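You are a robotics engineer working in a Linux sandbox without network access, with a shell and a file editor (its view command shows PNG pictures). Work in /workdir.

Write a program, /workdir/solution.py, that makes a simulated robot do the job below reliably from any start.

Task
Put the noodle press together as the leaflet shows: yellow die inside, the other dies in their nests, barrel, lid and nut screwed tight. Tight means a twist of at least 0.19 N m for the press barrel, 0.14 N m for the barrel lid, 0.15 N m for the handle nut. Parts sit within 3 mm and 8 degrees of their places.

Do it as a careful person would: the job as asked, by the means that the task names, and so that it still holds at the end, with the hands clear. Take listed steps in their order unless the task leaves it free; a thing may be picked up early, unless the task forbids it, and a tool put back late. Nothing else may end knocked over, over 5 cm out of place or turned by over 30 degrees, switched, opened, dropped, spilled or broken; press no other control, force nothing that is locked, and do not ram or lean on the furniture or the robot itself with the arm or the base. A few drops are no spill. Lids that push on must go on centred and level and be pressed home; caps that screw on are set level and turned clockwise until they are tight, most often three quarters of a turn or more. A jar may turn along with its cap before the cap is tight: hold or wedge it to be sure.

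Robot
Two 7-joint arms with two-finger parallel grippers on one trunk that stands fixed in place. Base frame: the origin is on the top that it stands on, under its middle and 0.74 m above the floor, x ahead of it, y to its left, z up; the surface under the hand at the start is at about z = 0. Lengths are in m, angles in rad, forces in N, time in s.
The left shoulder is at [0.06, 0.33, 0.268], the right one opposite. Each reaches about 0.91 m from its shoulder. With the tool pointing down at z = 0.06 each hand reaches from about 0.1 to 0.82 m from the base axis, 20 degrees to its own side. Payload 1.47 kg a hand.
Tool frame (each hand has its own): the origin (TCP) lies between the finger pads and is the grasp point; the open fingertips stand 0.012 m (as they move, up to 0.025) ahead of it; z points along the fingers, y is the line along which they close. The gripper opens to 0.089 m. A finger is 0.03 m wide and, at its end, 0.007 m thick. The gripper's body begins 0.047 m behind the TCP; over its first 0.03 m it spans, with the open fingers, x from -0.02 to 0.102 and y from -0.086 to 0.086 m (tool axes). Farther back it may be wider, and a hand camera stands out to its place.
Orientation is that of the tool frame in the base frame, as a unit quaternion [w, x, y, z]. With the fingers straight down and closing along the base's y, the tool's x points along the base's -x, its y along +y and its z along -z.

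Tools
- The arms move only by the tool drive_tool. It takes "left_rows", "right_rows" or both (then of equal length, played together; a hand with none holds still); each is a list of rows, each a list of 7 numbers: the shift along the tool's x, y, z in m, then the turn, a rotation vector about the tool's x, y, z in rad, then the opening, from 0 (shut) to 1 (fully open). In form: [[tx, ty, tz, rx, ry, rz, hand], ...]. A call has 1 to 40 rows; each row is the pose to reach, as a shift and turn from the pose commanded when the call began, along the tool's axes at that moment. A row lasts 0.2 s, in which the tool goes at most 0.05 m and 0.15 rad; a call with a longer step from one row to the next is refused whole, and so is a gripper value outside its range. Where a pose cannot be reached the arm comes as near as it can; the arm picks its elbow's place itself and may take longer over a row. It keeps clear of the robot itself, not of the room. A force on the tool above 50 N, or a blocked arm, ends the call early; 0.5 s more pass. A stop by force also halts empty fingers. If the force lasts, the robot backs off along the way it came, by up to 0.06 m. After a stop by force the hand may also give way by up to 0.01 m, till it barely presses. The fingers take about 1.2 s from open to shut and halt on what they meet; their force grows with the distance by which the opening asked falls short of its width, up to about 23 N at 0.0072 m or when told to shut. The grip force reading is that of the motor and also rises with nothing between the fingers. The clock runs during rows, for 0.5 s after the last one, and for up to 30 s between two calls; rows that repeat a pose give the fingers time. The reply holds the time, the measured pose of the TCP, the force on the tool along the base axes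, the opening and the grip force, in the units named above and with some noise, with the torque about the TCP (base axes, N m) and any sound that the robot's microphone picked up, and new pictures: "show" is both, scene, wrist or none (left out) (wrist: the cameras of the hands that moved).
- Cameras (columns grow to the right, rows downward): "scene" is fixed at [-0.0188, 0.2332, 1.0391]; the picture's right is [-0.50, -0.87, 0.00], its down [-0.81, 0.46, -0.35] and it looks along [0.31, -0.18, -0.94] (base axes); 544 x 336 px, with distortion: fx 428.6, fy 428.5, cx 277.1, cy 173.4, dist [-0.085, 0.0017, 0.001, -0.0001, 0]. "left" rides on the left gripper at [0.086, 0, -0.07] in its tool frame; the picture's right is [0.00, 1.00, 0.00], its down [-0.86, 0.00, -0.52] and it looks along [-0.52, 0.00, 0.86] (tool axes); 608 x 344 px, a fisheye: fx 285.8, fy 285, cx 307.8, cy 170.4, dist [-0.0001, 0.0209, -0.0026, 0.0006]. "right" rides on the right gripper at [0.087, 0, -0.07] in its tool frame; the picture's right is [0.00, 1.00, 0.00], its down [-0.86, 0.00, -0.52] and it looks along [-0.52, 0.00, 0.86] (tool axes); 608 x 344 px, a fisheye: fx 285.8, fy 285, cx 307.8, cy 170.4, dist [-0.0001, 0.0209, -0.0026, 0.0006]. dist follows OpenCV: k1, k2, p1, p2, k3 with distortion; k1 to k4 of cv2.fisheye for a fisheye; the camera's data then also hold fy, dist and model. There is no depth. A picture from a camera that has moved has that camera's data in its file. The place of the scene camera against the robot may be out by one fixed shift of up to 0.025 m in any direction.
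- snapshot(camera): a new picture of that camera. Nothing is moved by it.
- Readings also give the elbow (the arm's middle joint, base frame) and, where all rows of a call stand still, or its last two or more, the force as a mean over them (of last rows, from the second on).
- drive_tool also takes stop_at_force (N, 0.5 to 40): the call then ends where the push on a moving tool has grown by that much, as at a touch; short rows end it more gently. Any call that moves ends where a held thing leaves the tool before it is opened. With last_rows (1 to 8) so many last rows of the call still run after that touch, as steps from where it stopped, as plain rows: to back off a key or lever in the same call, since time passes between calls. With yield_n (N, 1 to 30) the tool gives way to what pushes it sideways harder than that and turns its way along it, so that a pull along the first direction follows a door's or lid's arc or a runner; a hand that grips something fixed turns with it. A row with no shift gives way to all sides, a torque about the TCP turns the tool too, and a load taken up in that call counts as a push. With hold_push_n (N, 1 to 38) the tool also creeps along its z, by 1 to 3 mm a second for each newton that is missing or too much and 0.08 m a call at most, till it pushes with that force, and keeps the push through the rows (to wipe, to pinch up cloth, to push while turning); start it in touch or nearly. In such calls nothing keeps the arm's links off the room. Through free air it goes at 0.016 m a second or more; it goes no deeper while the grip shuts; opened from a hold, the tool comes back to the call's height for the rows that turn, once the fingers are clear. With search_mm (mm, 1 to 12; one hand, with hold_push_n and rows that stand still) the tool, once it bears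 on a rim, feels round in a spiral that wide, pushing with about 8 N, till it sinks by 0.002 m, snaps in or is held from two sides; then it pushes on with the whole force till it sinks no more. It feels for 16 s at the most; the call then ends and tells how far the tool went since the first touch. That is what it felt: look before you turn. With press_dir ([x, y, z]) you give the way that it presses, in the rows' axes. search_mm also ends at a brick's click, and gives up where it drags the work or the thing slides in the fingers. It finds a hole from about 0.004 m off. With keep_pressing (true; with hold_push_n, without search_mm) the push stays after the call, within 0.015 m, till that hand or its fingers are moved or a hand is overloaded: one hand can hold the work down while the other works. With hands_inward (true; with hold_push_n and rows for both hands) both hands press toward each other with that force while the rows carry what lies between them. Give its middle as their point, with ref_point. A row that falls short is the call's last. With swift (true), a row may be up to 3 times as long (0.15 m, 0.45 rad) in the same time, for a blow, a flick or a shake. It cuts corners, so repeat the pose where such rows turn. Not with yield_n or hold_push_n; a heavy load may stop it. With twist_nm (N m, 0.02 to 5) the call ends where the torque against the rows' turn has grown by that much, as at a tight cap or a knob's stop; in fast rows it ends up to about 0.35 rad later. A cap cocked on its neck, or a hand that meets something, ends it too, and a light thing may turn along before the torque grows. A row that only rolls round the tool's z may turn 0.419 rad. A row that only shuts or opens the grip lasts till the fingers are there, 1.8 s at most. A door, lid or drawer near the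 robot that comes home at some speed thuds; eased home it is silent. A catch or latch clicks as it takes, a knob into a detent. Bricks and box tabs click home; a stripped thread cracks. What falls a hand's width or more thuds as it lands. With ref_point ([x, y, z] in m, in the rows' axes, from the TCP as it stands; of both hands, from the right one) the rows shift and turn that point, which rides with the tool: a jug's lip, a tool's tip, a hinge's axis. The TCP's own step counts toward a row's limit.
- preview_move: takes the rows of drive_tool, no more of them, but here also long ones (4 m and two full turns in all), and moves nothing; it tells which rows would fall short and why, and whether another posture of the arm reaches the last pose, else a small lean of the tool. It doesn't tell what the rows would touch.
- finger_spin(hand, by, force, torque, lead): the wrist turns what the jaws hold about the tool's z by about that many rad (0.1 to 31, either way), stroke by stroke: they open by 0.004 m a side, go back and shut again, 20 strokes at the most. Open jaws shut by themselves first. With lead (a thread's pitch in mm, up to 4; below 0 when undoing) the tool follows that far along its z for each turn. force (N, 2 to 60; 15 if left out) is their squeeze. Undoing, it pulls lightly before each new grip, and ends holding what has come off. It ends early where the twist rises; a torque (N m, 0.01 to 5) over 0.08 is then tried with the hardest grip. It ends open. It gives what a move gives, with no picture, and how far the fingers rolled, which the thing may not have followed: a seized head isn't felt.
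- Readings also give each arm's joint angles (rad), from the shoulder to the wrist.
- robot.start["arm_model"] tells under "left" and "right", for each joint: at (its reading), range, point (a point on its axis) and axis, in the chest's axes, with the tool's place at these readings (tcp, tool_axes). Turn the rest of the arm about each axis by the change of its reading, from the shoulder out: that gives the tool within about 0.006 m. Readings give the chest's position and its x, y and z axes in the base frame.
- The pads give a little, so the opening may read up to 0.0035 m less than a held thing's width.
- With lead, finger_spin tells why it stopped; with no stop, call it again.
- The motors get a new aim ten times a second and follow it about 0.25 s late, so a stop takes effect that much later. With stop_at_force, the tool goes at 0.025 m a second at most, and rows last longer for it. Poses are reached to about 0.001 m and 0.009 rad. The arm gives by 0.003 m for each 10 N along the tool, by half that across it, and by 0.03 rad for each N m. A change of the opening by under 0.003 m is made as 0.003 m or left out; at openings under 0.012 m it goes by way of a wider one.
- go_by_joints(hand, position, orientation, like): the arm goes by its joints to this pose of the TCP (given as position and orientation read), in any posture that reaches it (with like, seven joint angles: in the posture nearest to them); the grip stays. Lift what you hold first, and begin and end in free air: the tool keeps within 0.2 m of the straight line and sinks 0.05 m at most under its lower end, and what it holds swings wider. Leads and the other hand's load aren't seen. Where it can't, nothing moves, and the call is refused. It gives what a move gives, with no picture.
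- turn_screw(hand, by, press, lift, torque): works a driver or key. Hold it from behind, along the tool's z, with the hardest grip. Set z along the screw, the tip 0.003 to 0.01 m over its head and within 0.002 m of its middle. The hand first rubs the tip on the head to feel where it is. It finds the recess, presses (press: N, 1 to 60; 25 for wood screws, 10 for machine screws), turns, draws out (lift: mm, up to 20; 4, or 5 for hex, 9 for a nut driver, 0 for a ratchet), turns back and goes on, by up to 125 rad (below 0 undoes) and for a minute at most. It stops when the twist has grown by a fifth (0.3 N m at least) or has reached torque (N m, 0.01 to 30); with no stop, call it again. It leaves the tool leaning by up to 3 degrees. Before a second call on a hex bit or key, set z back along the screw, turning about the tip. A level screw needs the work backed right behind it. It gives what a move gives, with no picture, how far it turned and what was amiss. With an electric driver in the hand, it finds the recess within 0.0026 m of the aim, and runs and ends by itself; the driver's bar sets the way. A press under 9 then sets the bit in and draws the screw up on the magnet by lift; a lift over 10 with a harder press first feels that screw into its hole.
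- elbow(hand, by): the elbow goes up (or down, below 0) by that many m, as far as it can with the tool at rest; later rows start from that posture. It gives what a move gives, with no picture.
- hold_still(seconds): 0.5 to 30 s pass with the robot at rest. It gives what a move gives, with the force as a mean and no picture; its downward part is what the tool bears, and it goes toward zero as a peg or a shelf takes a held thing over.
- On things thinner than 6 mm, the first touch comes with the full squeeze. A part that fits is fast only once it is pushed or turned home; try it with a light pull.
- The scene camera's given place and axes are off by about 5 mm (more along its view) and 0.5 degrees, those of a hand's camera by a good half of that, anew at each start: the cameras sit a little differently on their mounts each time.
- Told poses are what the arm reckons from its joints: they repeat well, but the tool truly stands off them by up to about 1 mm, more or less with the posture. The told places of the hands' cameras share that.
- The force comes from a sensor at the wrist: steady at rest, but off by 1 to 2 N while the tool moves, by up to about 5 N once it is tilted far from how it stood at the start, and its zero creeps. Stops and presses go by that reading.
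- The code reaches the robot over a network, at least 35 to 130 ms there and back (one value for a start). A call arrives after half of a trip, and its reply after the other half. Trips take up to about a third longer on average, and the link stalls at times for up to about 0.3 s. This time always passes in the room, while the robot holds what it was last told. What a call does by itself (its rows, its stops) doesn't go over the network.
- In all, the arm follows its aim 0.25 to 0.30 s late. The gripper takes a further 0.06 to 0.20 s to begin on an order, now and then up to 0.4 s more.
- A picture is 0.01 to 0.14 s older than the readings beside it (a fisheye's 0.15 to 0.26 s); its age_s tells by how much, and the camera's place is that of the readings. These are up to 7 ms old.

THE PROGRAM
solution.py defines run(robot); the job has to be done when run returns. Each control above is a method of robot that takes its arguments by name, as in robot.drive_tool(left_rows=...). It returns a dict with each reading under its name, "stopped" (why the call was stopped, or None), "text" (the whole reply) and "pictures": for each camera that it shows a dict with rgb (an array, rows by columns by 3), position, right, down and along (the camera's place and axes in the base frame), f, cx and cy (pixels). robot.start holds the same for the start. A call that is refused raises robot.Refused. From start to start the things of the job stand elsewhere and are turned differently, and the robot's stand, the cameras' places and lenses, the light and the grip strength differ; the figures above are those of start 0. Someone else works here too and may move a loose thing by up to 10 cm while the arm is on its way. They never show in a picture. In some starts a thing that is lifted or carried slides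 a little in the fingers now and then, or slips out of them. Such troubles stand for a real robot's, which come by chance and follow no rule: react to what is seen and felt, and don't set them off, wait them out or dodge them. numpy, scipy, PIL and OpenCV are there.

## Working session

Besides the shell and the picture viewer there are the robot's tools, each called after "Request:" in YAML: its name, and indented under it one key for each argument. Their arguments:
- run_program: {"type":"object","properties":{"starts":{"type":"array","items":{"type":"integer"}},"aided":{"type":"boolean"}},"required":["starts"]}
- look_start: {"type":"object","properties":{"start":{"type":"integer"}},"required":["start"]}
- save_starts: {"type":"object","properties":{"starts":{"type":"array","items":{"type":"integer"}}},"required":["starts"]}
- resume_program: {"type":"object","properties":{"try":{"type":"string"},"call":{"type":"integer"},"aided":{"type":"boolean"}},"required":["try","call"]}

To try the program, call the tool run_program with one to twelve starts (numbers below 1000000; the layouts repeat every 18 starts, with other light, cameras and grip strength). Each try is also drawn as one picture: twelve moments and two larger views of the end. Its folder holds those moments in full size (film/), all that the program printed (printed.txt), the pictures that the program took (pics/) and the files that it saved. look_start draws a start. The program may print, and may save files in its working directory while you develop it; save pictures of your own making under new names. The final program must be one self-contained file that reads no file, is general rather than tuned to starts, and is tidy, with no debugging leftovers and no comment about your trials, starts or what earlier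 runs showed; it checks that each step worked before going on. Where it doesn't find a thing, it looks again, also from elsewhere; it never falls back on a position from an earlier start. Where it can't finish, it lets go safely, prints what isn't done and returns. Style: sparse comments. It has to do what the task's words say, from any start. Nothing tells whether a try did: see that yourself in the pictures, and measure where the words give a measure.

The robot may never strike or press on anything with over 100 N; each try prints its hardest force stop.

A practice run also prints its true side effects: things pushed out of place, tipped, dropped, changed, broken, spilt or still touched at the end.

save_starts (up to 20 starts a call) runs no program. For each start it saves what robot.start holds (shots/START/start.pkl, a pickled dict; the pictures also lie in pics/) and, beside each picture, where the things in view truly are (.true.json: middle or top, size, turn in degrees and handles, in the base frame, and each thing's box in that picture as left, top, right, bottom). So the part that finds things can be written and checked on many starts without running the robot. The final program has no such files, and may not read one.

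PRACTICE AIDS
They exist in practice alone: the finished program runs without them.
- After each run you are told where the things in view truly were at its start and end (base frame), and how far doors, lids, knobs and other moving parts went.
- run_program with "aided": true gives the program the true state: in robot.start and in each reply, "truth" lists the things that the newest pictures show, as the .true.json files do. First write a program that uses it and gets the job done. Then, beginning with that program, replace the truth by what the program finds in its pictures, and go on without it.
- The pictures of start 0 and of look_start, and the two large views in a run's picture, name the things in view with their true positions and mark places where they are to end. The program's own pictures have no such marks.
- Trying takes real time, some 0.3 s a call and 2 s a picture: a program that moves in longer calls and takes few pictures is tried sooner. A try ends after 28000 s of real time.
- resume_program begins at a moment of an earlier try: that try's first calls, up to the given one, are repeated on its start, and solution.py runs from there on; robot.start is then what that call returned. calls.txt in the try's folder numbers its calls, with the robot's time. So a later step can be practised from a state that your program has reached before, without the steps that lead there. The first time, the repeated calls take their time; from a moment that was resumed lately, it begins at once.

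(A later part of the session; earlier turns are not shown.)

View /workdir/tmp/a.png

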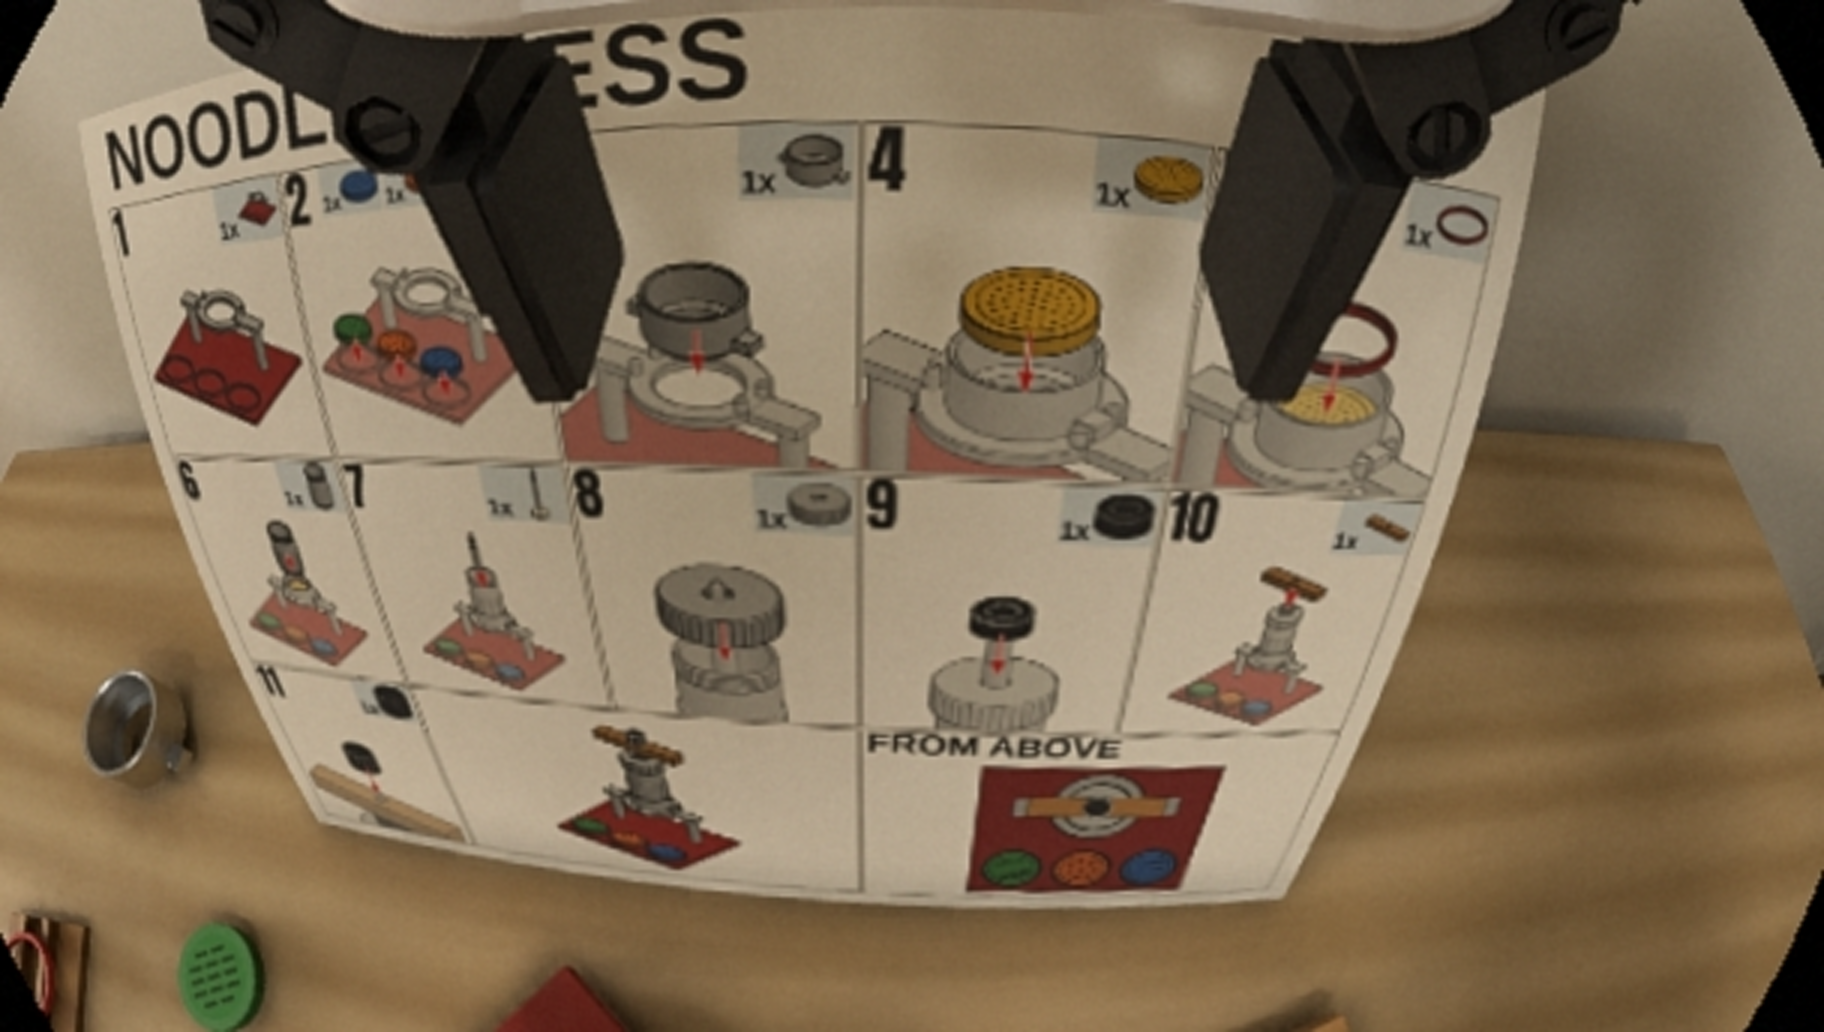

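View /workdir/tmp/sc0.png

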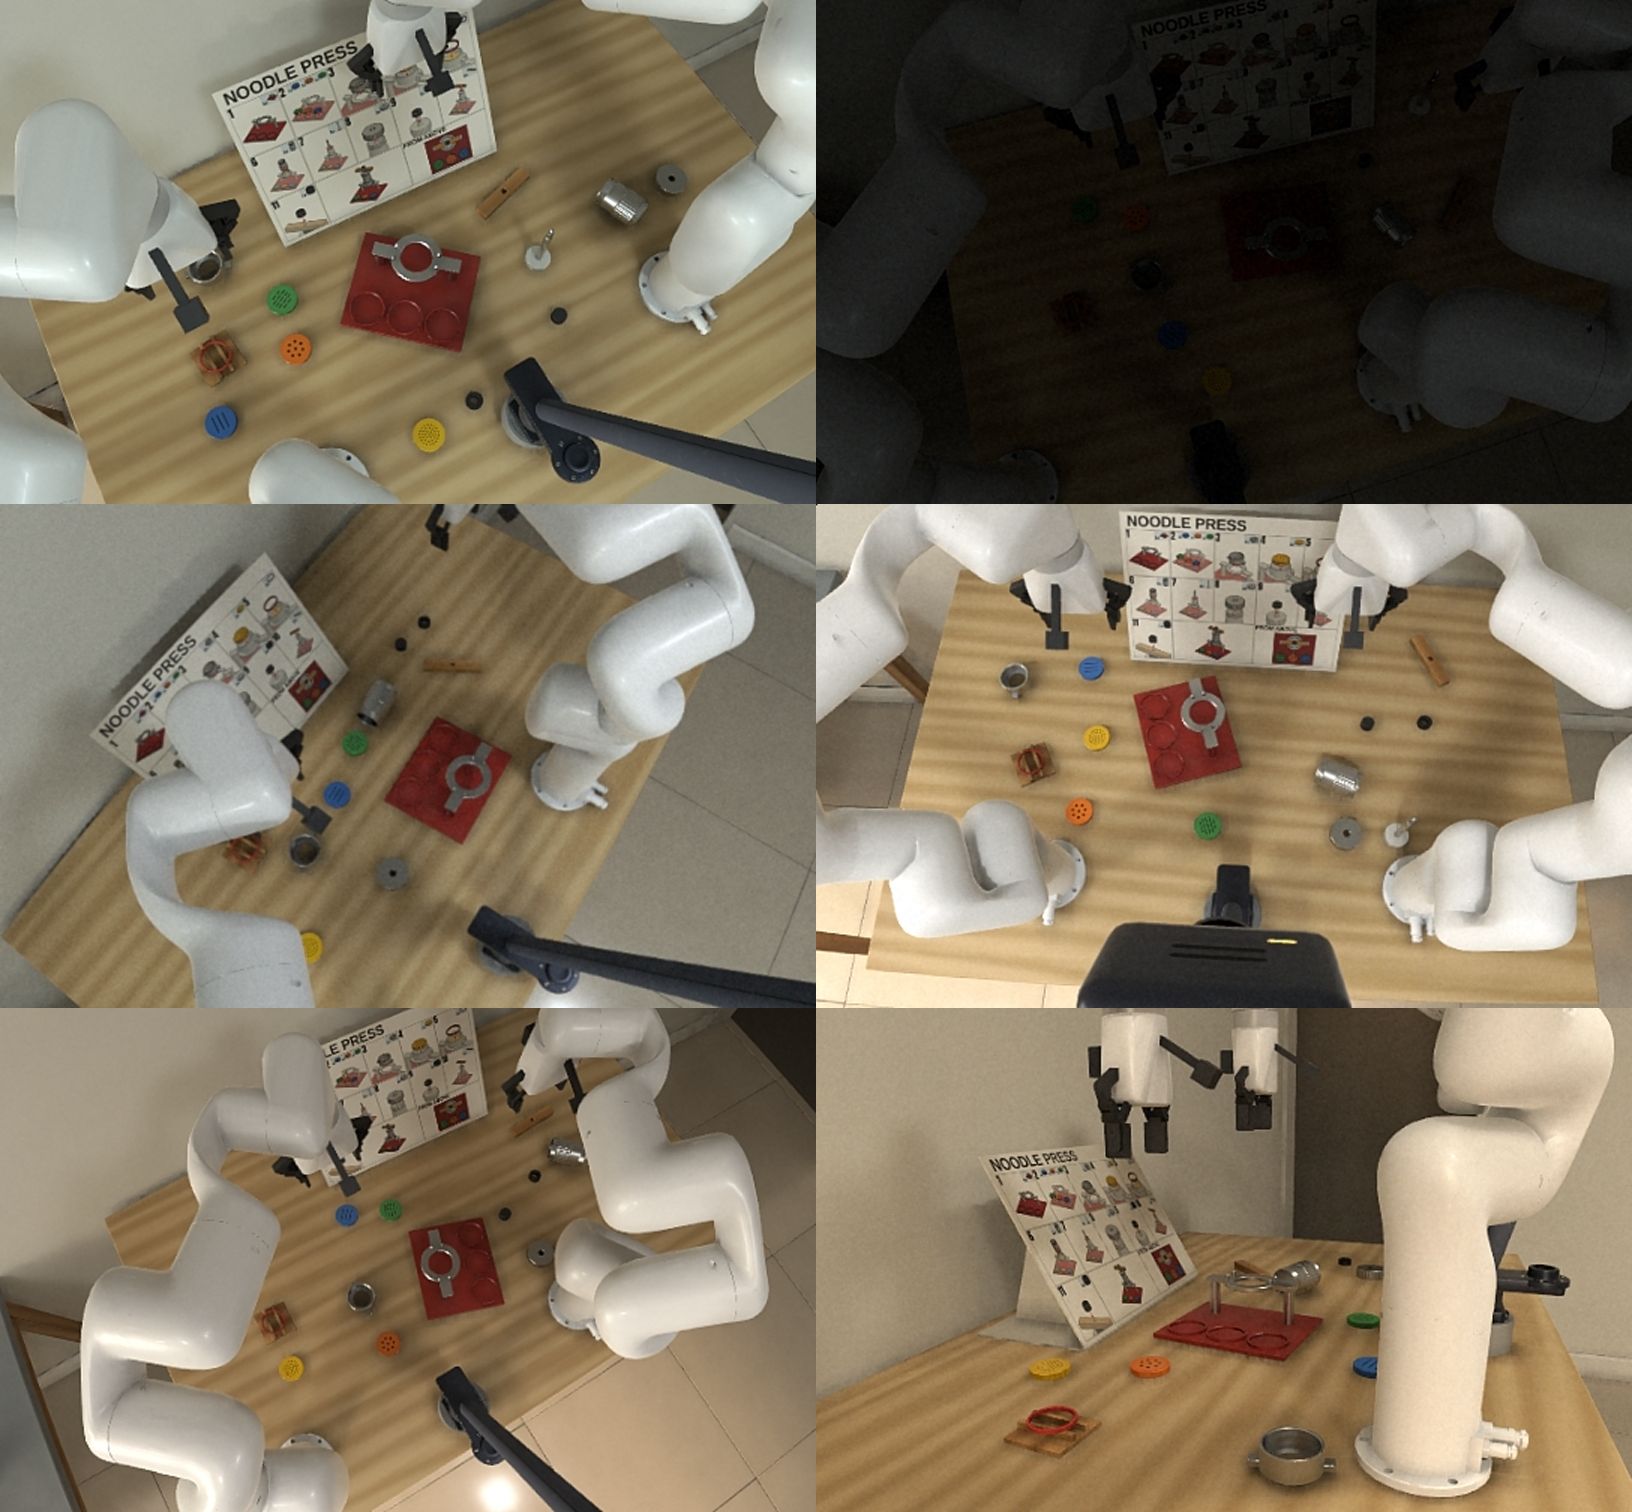

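View /workdir/tmp/sc1.png

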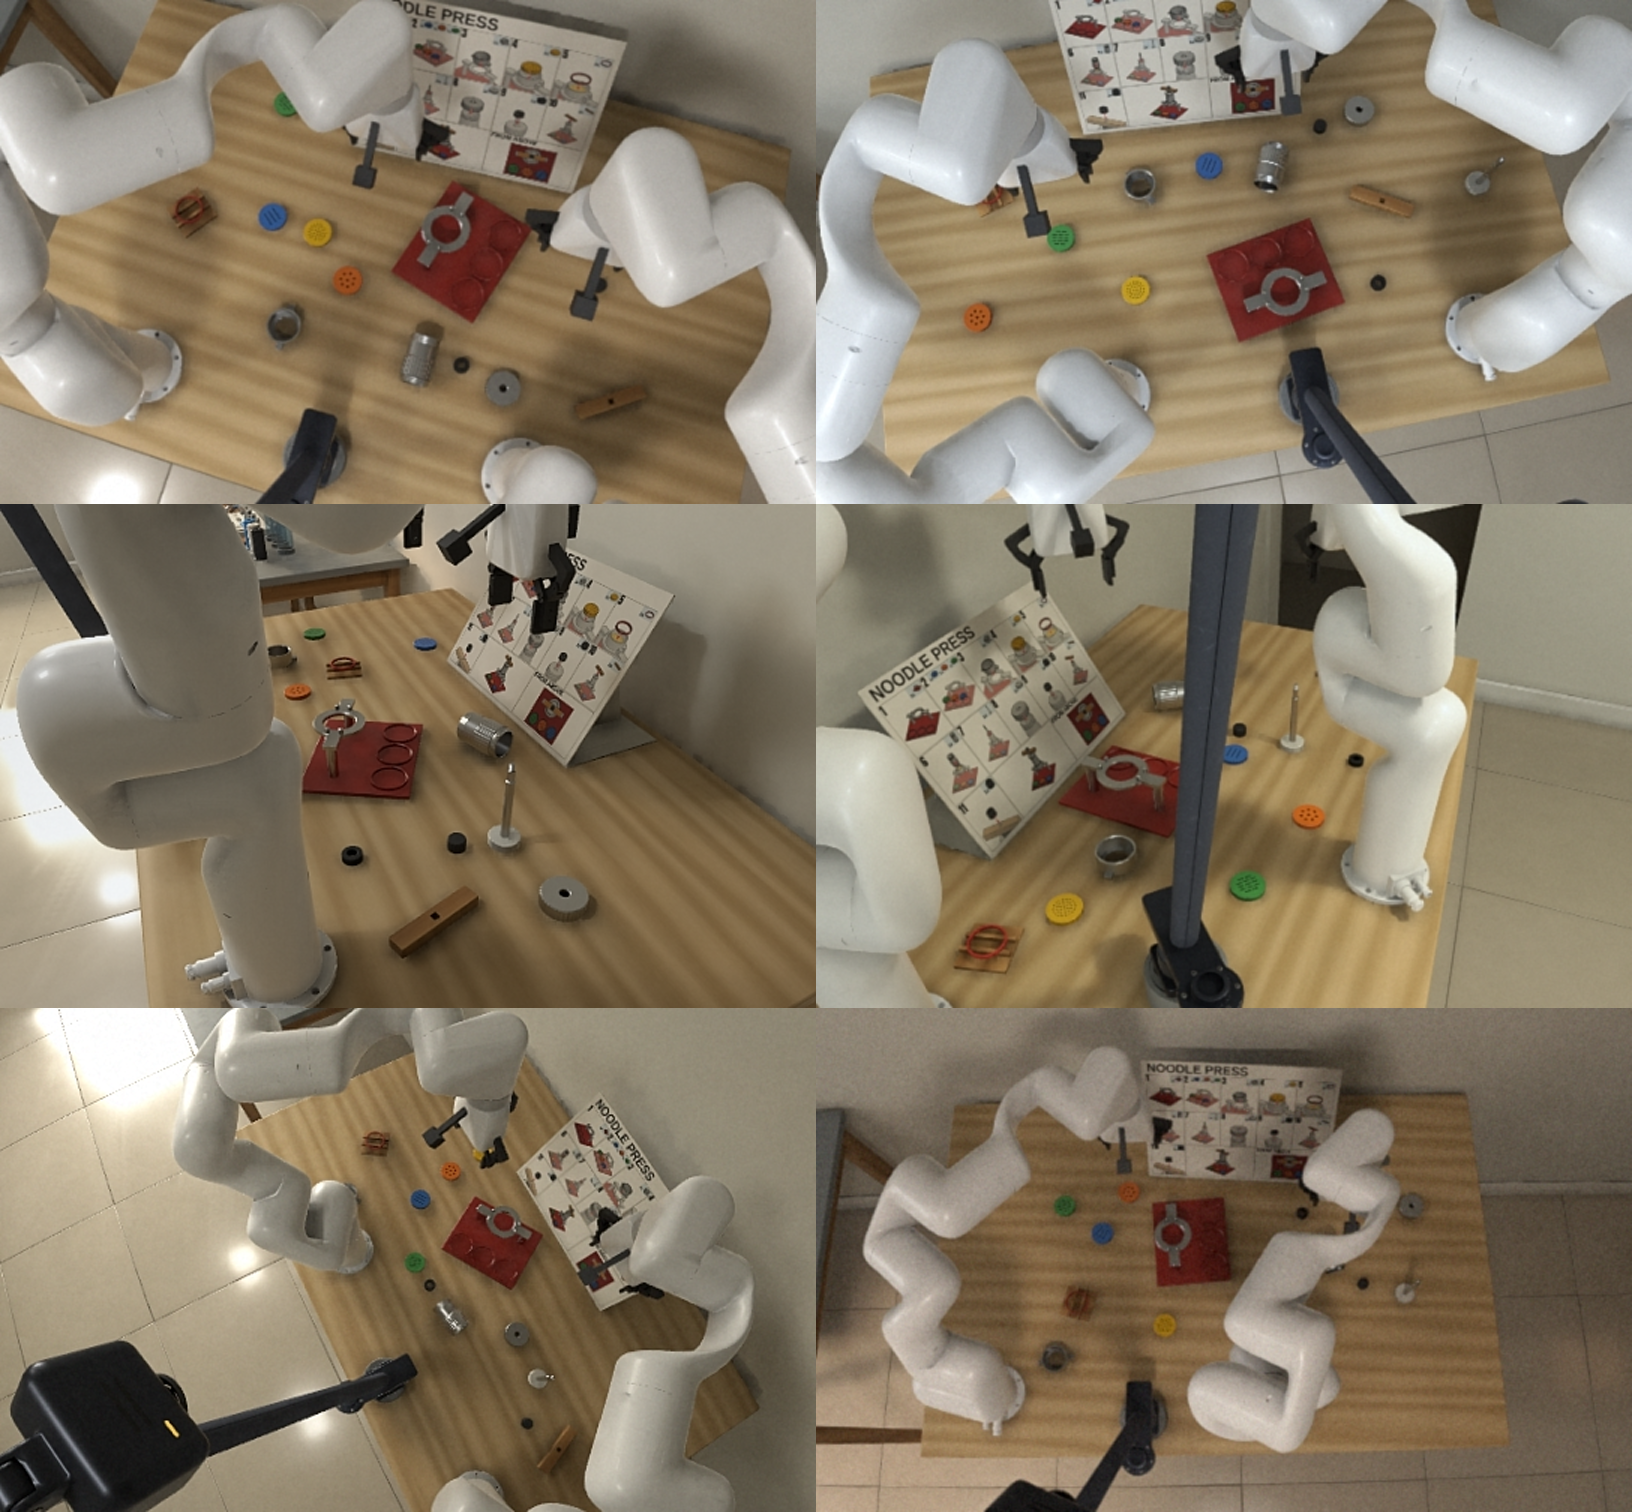

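View /workdir/tmp/sc2.png

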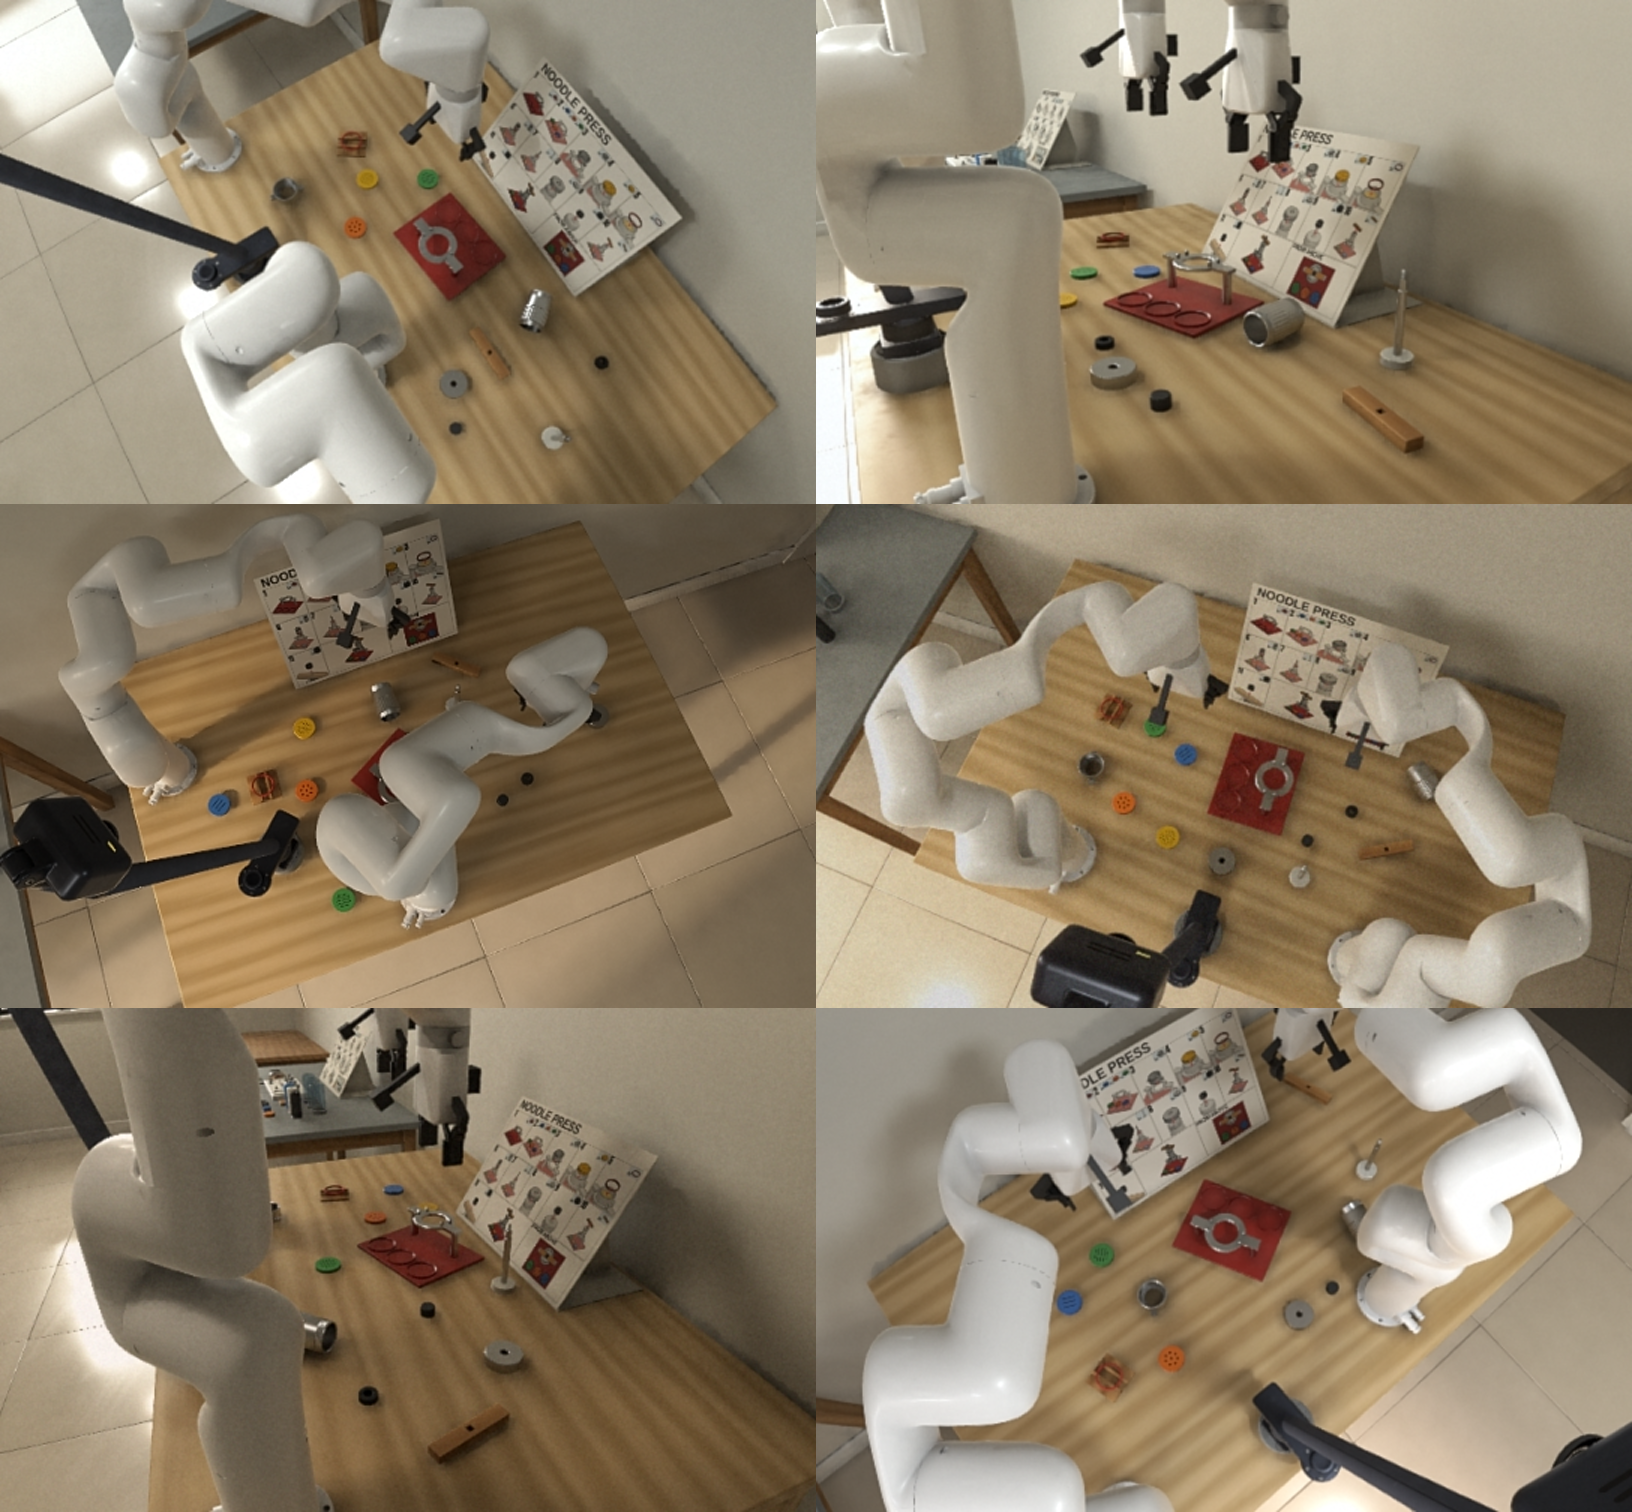

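```bash
cd /workdir; python3 -c "
import json,pickle,numpy as np
for i in range(18):
    T={}
    for c in ['scene','left','right']:
        for t in json.load(open(f'shots/{i}/pics/000_{c}.true.json'))['things']: T[t['name']]=t
    d=pickle.load(open(f'shots/{i}/start.pkl','rb'))
    print(i,'L',d['left_position'],'R',d['right_position'],'cam',d['pictures']['scene']['position'],d['chest position'], d['arm_model']['left']['point'][0], d['arm_model']['right']['point'][0],[int(d['pictures'][c]['rgb'].mean()) for c in d['pictures']])
    print('   ',' '.join(f\"{n.replace('noodle ','').replace('press ','').replace(' ','_')}({t['centre'][0]:.2f},{t['centre'][1]:.2f},{t['yaw']:.0f}{',T%d'%t['tilt'] if t['tilt'] else ''})\" for n,t in T.items()))
"
```

```text
0 L [0.3287, 0.3261, 0.3652] R [0.4937, -0.0507, 0.2692] cam [-0.0188  0.2332  1.0391] [0.0, 0.0001, 0.2679] [0.06, 0.33, 0.0] [0.06, -0.33, 0.0] [123, 109, 52]
    stand(0.28,0.06,-133) thin_die(0.06,0.16,178) flat_die(0.37,0.26,116) thick_die(0.28,0.28,-124) wide_die(0.23,0.43,2) die_holder(0.48,0.35,-105) barrel_gasket(0.33,0.40,-83) plunger(0.22,-0.15,110) buffer_ring(0.07,0.07,-14) handle(0.35,-0.17,106) barrel(0.23,-0.33,21,T90) barrel_lid(0.23,-0.45,164) handle_nut(0.12,-0.13,63) leaflet(0.54,0.00,-93) wooden_rest(0.33,0.40,-83)
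1 L [0.4631, -0.0062, 0.3548] R [0.3904, -0.5299, 0.3192] cam [ 0.0243 -0.0375  1.0575] [0.0, 0.0001, 0.268] [0.06, 0.33, 0.0] [0.06, -0.33, 0.0] [18, 103, 121]
    stand(0.38,-0.23,82) thin_die(0.14,-0.04,-112) flat_die(0.52,0.12,45) thick_die(0.48,0.03,-89) wide_die(0.24,0.02,-143) die_holder(0.35,0.03,-142) barrel_gasket(0.33,0.18,-85) plunger(0.55,-0.58,-91) buffer_ring(0.09,-0.58,120) handle(0.33,-0.57,-45) barrel(0.32,-0.42,-157,T90) barrel_lid(0.37,-0.72,-109) handle_nut(0.47,-0.43,-30) leaflet(0.64,-0.27,-91) wooden_rest(0.33,0.18,-85)
2 L [0.3896, 0.044, 0.3137] R [0.4321, -0.5032, 0.3091] cam [0.1108 0.1346 1.0688] [0.0001, -0.0, 0.2681] [0.06, 0.33, 0.0] [0.06, -0.33, 0.0] [118, 93, 96]
    stand(0.25,-0.21,93) thin_die(0.29,0.19,-58) flat_die(0.44,-0.17,-7) thick_die(0.23,0.31,70) wide_die(0.41,-0.07,95) die_holder(0.39,0.05,114) barrel_gasket(0.49,0.11,-86) plunger(0.12,-0.43,-27) buffer_ring(0.48,-0.48,-125) handle(0.37,-0.42,31) barrel(0.45,-0.26,96,T90) barrel_lid(0.23,0.00,-83) handle_nut(0.49,-0.41,-74) wooden_rest(0.49,0.11,-86) leaflet(0.65,-0.10,-92)
3 L [0.3939, 0.2418, 0.3231] R [0.4362, -0.1535, 0.282] cam [-0.0911 -0.0033  1.0791] [-0.0001, 0.0001, 0.268] [0.06, 0.33, 0.0] [0.06, -0.33, 0.0] [144, 104, 105]
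    stand(0.35,0.10,-162) thin_die(0.33,0.28,-120) flat_die(0.16,0.05,-161) thick_die(0.18,0.29,81) wide_die(0.48,0.31,-83) die_holder(0.45,0.46,-175) barrel_gasket(0.27,0.40,-63) plunger(0.16,-0.29,-62) buffer_ring(0.39,-0.36,45) handle(0.53,-0.38,-153) barrel(0.26,-0.19,68,T90) barrel_lid(0.16,-0.20,-68) handle_nut(0.38,-0.25,154) leaflet(0.60,0.02,-91) wooden_rest(0.27,0.40,-63)
4 L [0.463, 0.0058, 0.2936] R [0.4034, -0.3799, 0.2922] cam [0.0471 0.0739 1.0549] [0.0002, -0.0, 0.268] [0.06, 0.33, 0.0] [0.06, -0.33, 0.0] [124, 82, 102]
    stand(0.26,-0.14,-19) thin_die(0.25,0.27,47) flat_die(0.45,-0.09,145) thick_die(0.19,0.07,-106) wide_die(0.49,0.00,140) die_holder(0.30,0.07,175) barrel_gasket(0.35,0.25,-93) plunger(0.24,-0.56,165) buffer_ring(0.35,-0.42,-38) handle(0.47,-0.49,94) barrel(0.36,-0.51,-135,T90) barrel_lid(0.19,-0.32,51) handle_nut(0.30,-0.30,60) leaflet(0.65,-0.21,-93) wooden_rest(0.35,0.25,-93)
5 L [0.4191, 0.1948, 0.2801] R [0.3705, -0.1269, 0.3038] cam [0.0788 0.864  0.3193] [0.0001, 0.0001, 0.2682] [0.06, 0.33, 0.0] [0.06, -0.33, 0.0] [129, 94, 103]
    stand(0.33,0.06,174) thin_die(0.51,0.28,145) flat_die(0.16,-0.04,54) thick_die(0.40,0.23,-102) wide_die(0.13,0.14,69) die_holder(0.17,0.39,11) barrel_gasket(0.42,0.41,-94) plunger(0.11,-0.15,-83) buffer_ring(0.25,-0.41,111) handle(0.42,-0.27,-46) barrel(0.30,-0.17,67,T90) barrel_lid(0.18,-0.33,-57) handle_nut(0.31,-0.28,-53) leaflet(0.61,-0.00,-89) wooden_rest(0.42,0.41,-94)
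6 L [0.4626, 0.0009, 0.261] R [0.3614, -0.2901, 0.3217] cam [ 0.0889 -0.1636  1.1067] [-0.0001, -0.0001, 0.2681] [0.06, 0.33, 0.0] [0.06, -0.33, 0.0] [123, 99, 84]
    stand(0.41,-0.14,-17) thin_die(0.37,0.12,-178) flat_die(0.60,0.26,61) thick_die(0.30,0.04,95) wide_die(0.37,0.21,52) die_holder(0.19,0.12,1) barrel_gasket(0.34,0.35,-127) plunger(0.50,-0.40,5) buffer_ring(0.21,-0.19,-177) handle(0.22,-0.45,-57) barrel(0.20,-0.12,0,T90) barrel_lid(0.19,-0.27,24) handle_nut(0.41,-0.39,-13) leaflet(0.65,-0.09,-87)
7 L [0.3368, 0.3171, 0.3493] R [0.4628, -0.0143, 0.2873] cam [0.0065 0.1398 1.14  ] [0.0001, 0.0001, 0.268] [0.06, 0.33, 0.0] [0.06, -0.33, 0.0] [139, 111, 107]
    stand(0.21,0.01,100) thin_die(0.24,0.27,131) flat_die(0.36,0.39,78) thick_die(0.24,0.56,166) wide_die(0.45,0.10,149) die_holder(0.43,0.23,-151) barrel_gasket(0.47,0.51,-72) plunger(0.33,-0.40,173) buffer_ring(0.17,-0.17,-12) handle(0.32,-0.21,-120) barrel(0.42,-0.02,154,T90) barrel_lid(0.51,-0.21,-124) handle_nut(0.49,-0.13,-158) leaflet(0.64,0.11,-94) wooden_rest(0.47,0.51,-72)
8 L [0.4456, 0.2414, 0.2881] R [0.4293, -0.1728, 0.2979] cam [ 0.0526 -0.7578  0.5655] [0.0002, 0.0001, 0.268] [0.06, 0.33, 0.0] [0.06, -0.33, 0.0] [107, 106, 112]
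    stand(0.28,0.01,60) thin_die(0.10,0.17,134) flat_die(0.34,0.53,-151) thick_die(0.24,0.27,172) wide_die(0.55,0.37,97) die_holder(0.23,0.42,163) barrel_gasket(0.35,0.33,-104) plunger(0.39,-0.25,173) buffer_ring(0.19,-0.20,172) handle(0.24,-0.34,17) barrel(0.47,-0.04,111,T90) barrel_lid(0.40,-0.37,-1) handle_nut(0.32,-0.23,51) wooden_rest(0.35,0.33,-104) leaflet(0.66,0.07,-89)
9 L [0.4624, -0.0228, 0.3471] R [0.4484, -0.458, 0.2962] cam [-0.4469  0.1423  0.7023] [-0.0, -0.0, 0.2681] [0.06, 0.33, 0.0] [0.06, -0.33, 0.0] [123, 111, 101]
    stand(0.39,-0.06,43) thin_die(0.18,0.11,56) flat_die(0.12,-0.14,92) thick_die(0.21,-0.28,-80) wide_die(0.40,-0.24,-44) die_holder(0.24,0.02,-36) barrel_gasket(0.16,0.22,-30) plunger(0.39,-0.35,-50) buffer_ring(0.30,-0.43,-156) handle(0.55,-0.57,38) barrel(0.61,-0.21,-101,T90) barrel_lid(0.71,-0.31,129) handle_nut(0.47,-0.28,-67) leaflet(0.53,0.11,-45)
10 L [0.3572, 0.294, 0.35] R [0.4619, -0.0227, 0.3385] cam [ 0.06   -0.0564  1.0996] [0.0, -0.0001, 0.2681] [0.06, 0.33, 0.0] [0.06, -0.33, 0.0] [121, 86, 91]
    stand(0.39,0.18,-59) thin_die(0.50,0.41,-86) flat_die(0.19,0.22,-35) thick_die(0.40,0.40,-75) wide_die(0.28,0.37,-57) die_holder(0.12,0.47,128) barrel_gasket(0.26,0.57,-124) plunger(0.32,-0.17,80) buffer_ring(0.20,0.15,7) handle(0.28,-0.32,-158) barrel(0.20,0.06,100,T90) barrel_lid(0.33,-0.05,-69) handle_nut(0.24,-0.24,-49) leaflet(0.64,0.11,-91)
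11 L [0.5329, -0.0024, 0.268] R [0.3915, -0.4016, 0.3053] cam [-0.0547 -0.1923  1.4461] [-0.0001, -0.0001, 0.2681] [0.06, 0.33, 0.0] [0.06, -0.33, 0.0] [102, 78, 95]
    stand(0.40,-0.10,4) thin_die(0.20,-0.04,44) flat_die(0.49,0.20,-103) thick_die(0.53,0.04,-101) wide_die(0.42,0.11,-32) die_holder(0.13,0.20,-79) barrel_gasket(0.26,0.16,-106) plunger(0.27,-0.59,-155) buffer_ring(0.47,-0.36,104) handle(0.27,-0.26,16) barrel(0.36,-0.42,-165,T90) barrel_lid(0.47,-0.62,105) handle_nut(0.29,-0.49,-80) leaflet(0.65,-0.22,-94) wooden_rest(0.26,0.16,-106)
12 L [0.4535, -0.0912, 0.2668] R [0.0679, -0.7304, 0.26] cam [ 0.0946 -0.4858  1.0843] [0.0, 0.0, 0.268] [0.06, 0.33, 0.0] [0.06, -0.33, 0.0] [137, 86, 108]
    stand(0.39,-0.20,94) thin_die(0.33,0.05,-143) flat_die(0.45,-0.03,132) thick_die(0.24,-0.04,41) wide_die(0.60,0.05,77) die_holder(0.15,0.12,167) barrel_gasket(0.35,0.15,-126) plunger(0.33,-0.66,63) buffer_ring(0.51,-0.60,28) handle(0.32,-0.45,-92) barrel(0.45,-0.43,34,T90) barrel_lid(0.22,-0.46,121) handle_nut(0.17,-0.53,106) leaflet(0.66,-0.25,-92) wooden_rest(0.35,0.15,-126)
13 L [0.4255, 0.1824, 0.3115] R [0.4425, -0.1358, 0.2762] cam [-0.0212 -0.85    0.4025] [0.0001, -0.0001, 0.268] [0.06, 0.33, 0.0] [0.06, -0.33, 0.0] [134, 114, 113]
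    stand(0.41,0.03,-71) thin_die(0.24,0.15,163) flat_die(0.32,0.27,147) thick_die(0.24,0.35,43) wide_die(0.43,0.21,107) die_holder(0.26,0.55,130) barrel_gasket(0.45,0.44,-113) plunger(0.56,-0.30,123) buffer_ring(0.24,-0.05,55) handle(0.44,-0.40,-97) barrel(0.46,-0.15,14,T90) barrel_lid(0.22,-0.14,-41) handle_nut(0.24,-0.23,-81) leaflet(0.66,0.04,-91) wooden_rest(0.45,0.44,-113)
14 L [0.4632, -0.0156, 0.2985] R [0.4348, -0.4065, 0.2892] cam [-0.0627 -0.3431  1.4278] [-0.0001, 0.0001, 0.268] [0.06, 0.33, 0.0] [0.06, -0.33, 0.0] [100, 59, 84]
    stand(0.27,-0.19,74) thin_die(0.28,0.09,-179) flat_die(-0.04,-0.17,129) thick_die(0.15,0.01,-143) wide_die(0.03,0.18,170) barrel_gasket(0.12,0.11,-48) plunger(0.48,-0.21,-125) buffer_ring(0.39,-0.43,-56) handle(0.58,-0.17,-87) barrel(0.41,-0.06,43,T90) barrel_lid(0.60,-0.53,69) handle_nut(0.32,-0.40,98) leaflet(0.58,0.08,-44)
15 L [0.3613, 0.1523, 0.3457] R [0.4299, -0.1714, 0.2641] cam [-0.1051 -0.1104  1.3861] [-0.0, 0.0, 0.2678] [0.06, 0.33, 0.0] [0.06, -0.33, 0.0] [124, 133, 119]
    stand(0.35,-0.00,-177) thin_die(0.17,0.14,14) flat_die(0.40,0.26,96) thick_die(0.21,0.26,-150) wide_die(0.36,0.17,150) die_holder(0.26,0.36,-161) barrel_gasket(0.41,0.37,-96) plunger(0.18,-0.16,146) buffer_ring(0.36,-0.22,8) handle(0.30,-0.32,120) barrel(0.48,-0.36,49,T90) barrel_lid(0.16,0.01,40) handle_nut(0.27,-0.15,-137) leaflet(0.62,-0.08,-91) wooden_rest(0.41,0.37,-96)
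16 L [0.4334, 0.4057, 0.3234] R [0.3912, 0.0311, 0.2777] cam [ 0.0909 -0.6903  0.5374] [0.0, -0.0, 0.268] [0.06, 0.33, 0.0] [0.06, -0.33, 0.0] [102, 80, 97]
    stand(0.42,0.19,-71) thin_die(0.51,0.38,77) flat_die(0.23,0.20,-87) thick_die(0.38,0.37,79) wide_die(0.47,0.51,41) die_holder(0.15,0.46,-59) barrel_gasket(0.32,0.54,-102) plunger(0.52,0.02,169) buffer_ring(0.21,-0.17,154) handle(0.31,-0.28,-163) barrel(0.15,-0.03,-42,T90) barrel_lid(0.42,-0.16,34) handle_nut(0.36,-0.01,-124) leaflet(0.67,0.13,-89) wooden_rest(0.32,0.54,-102)
17 L [0.4625, 0.0227, 0.3291] R [0.479, -0.4177, 0.2594] cam [0.0102 0.11   1.0879] [0.0001, -0.0, 0.268] [0.06, 0.33, 0.0] [0.06, -0.33, 0.0] [140, 100, 101]
    stand(0.37,-0.18,28) thin_die(0.41,0.34,-77) flat_die(0.50,0.07,135) thick_die(0.24,0.09,-25) wide_die(0.46,0.18,66) die_holder(0.36,0.04,145) barrel_gasket(0.28,0.20,-73) plunger(0.29,-0.50,39) buffer_ring(0.18,-0.46,151) handle(0.54,-0.54,17) barrel(0.21,-0.39,-11,T90) barrel_lid(0.14,-0.16,-40) handle_nut(0.14,-0.25,141) leaflet(0.64,-0.21,-93) wooden_rest(0.28,0.20,-73)
```

Request:
look_start:
  start: 3

```text
t: 0.0
left_position: [0.3939, 0.2418, 0.3231]
left_orientation: [0.0, 0.002, 1.0, -0.001]
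left_ft_force: [0.0, 0.0, 0.0]
left_torque: [0.0, 0.0, 0.0]
left_grip_width: 0.0888
left_grasp_force: 0.1
left_joint angles: [1.157, -0.623, -0.663, 2.187, -0.368, 1.477, -2.517]
left_elbow: [0.0348, 0.4691, 0.5301]
right_position: [0.4362, -0.1535, 0.282]
right_orientation: [-0.001, 0.0, 1.0, 0.0]
right_ft_force: [0.0, 0.0, 0.0]
right_torque: [0.0, 0.0, 0.0]
right_grip_width: 0.0888
right_grasp_force: 0.0
right_joint angles: [1.452, -0.351, -0.885, 2.098, -0.281, 1.285, -2.463]
right_elbow: [0.0919, -0.4042, 0.555]
chest position: [-0.0001, 0.0001, 0.268]
chest axes: [[1.0, -0.0004, 0.0], [0.0004, 1.0, 0.0], [0.0, 0.0, 1.0]]
pictures: runs/002_start3/pics/000_scene.png, runs/002_start3/pics/000_right.png, runs/002_start3/pics/000_left.png
```

View /workdir/runs/002_start3/pics/000_scene.png

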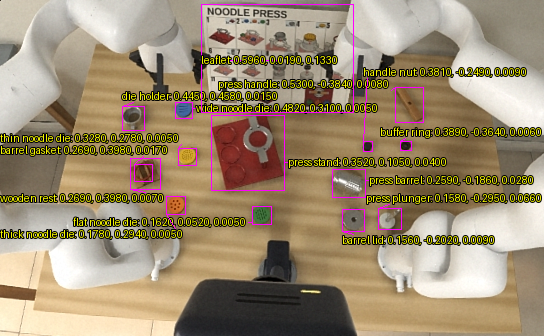

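```bash
cd /workdir; ls -R runs; python3 -c "
import cv2,numpy as np
ims=[]
for i in range(18):
  for c in ['left','right']:
    ims.append(cv2.imread(f'shots/{i}/pics/000_{c}.png')[::-1,::-1])
for k in range(2):
  cv2.imwrite(f'tmp/w{k}.png',np.vstack([np.hstack(ims[18*k+j*3:18*k+j*3+3]) for j in range(6)]))
"
```

```text
runs:
002_start3

runs/002_start3:
pics

runs/002_start3/pics:
000_left.json
000_left.png
000_right.json
000_right.png
000_scene.json
000_scene.png
```

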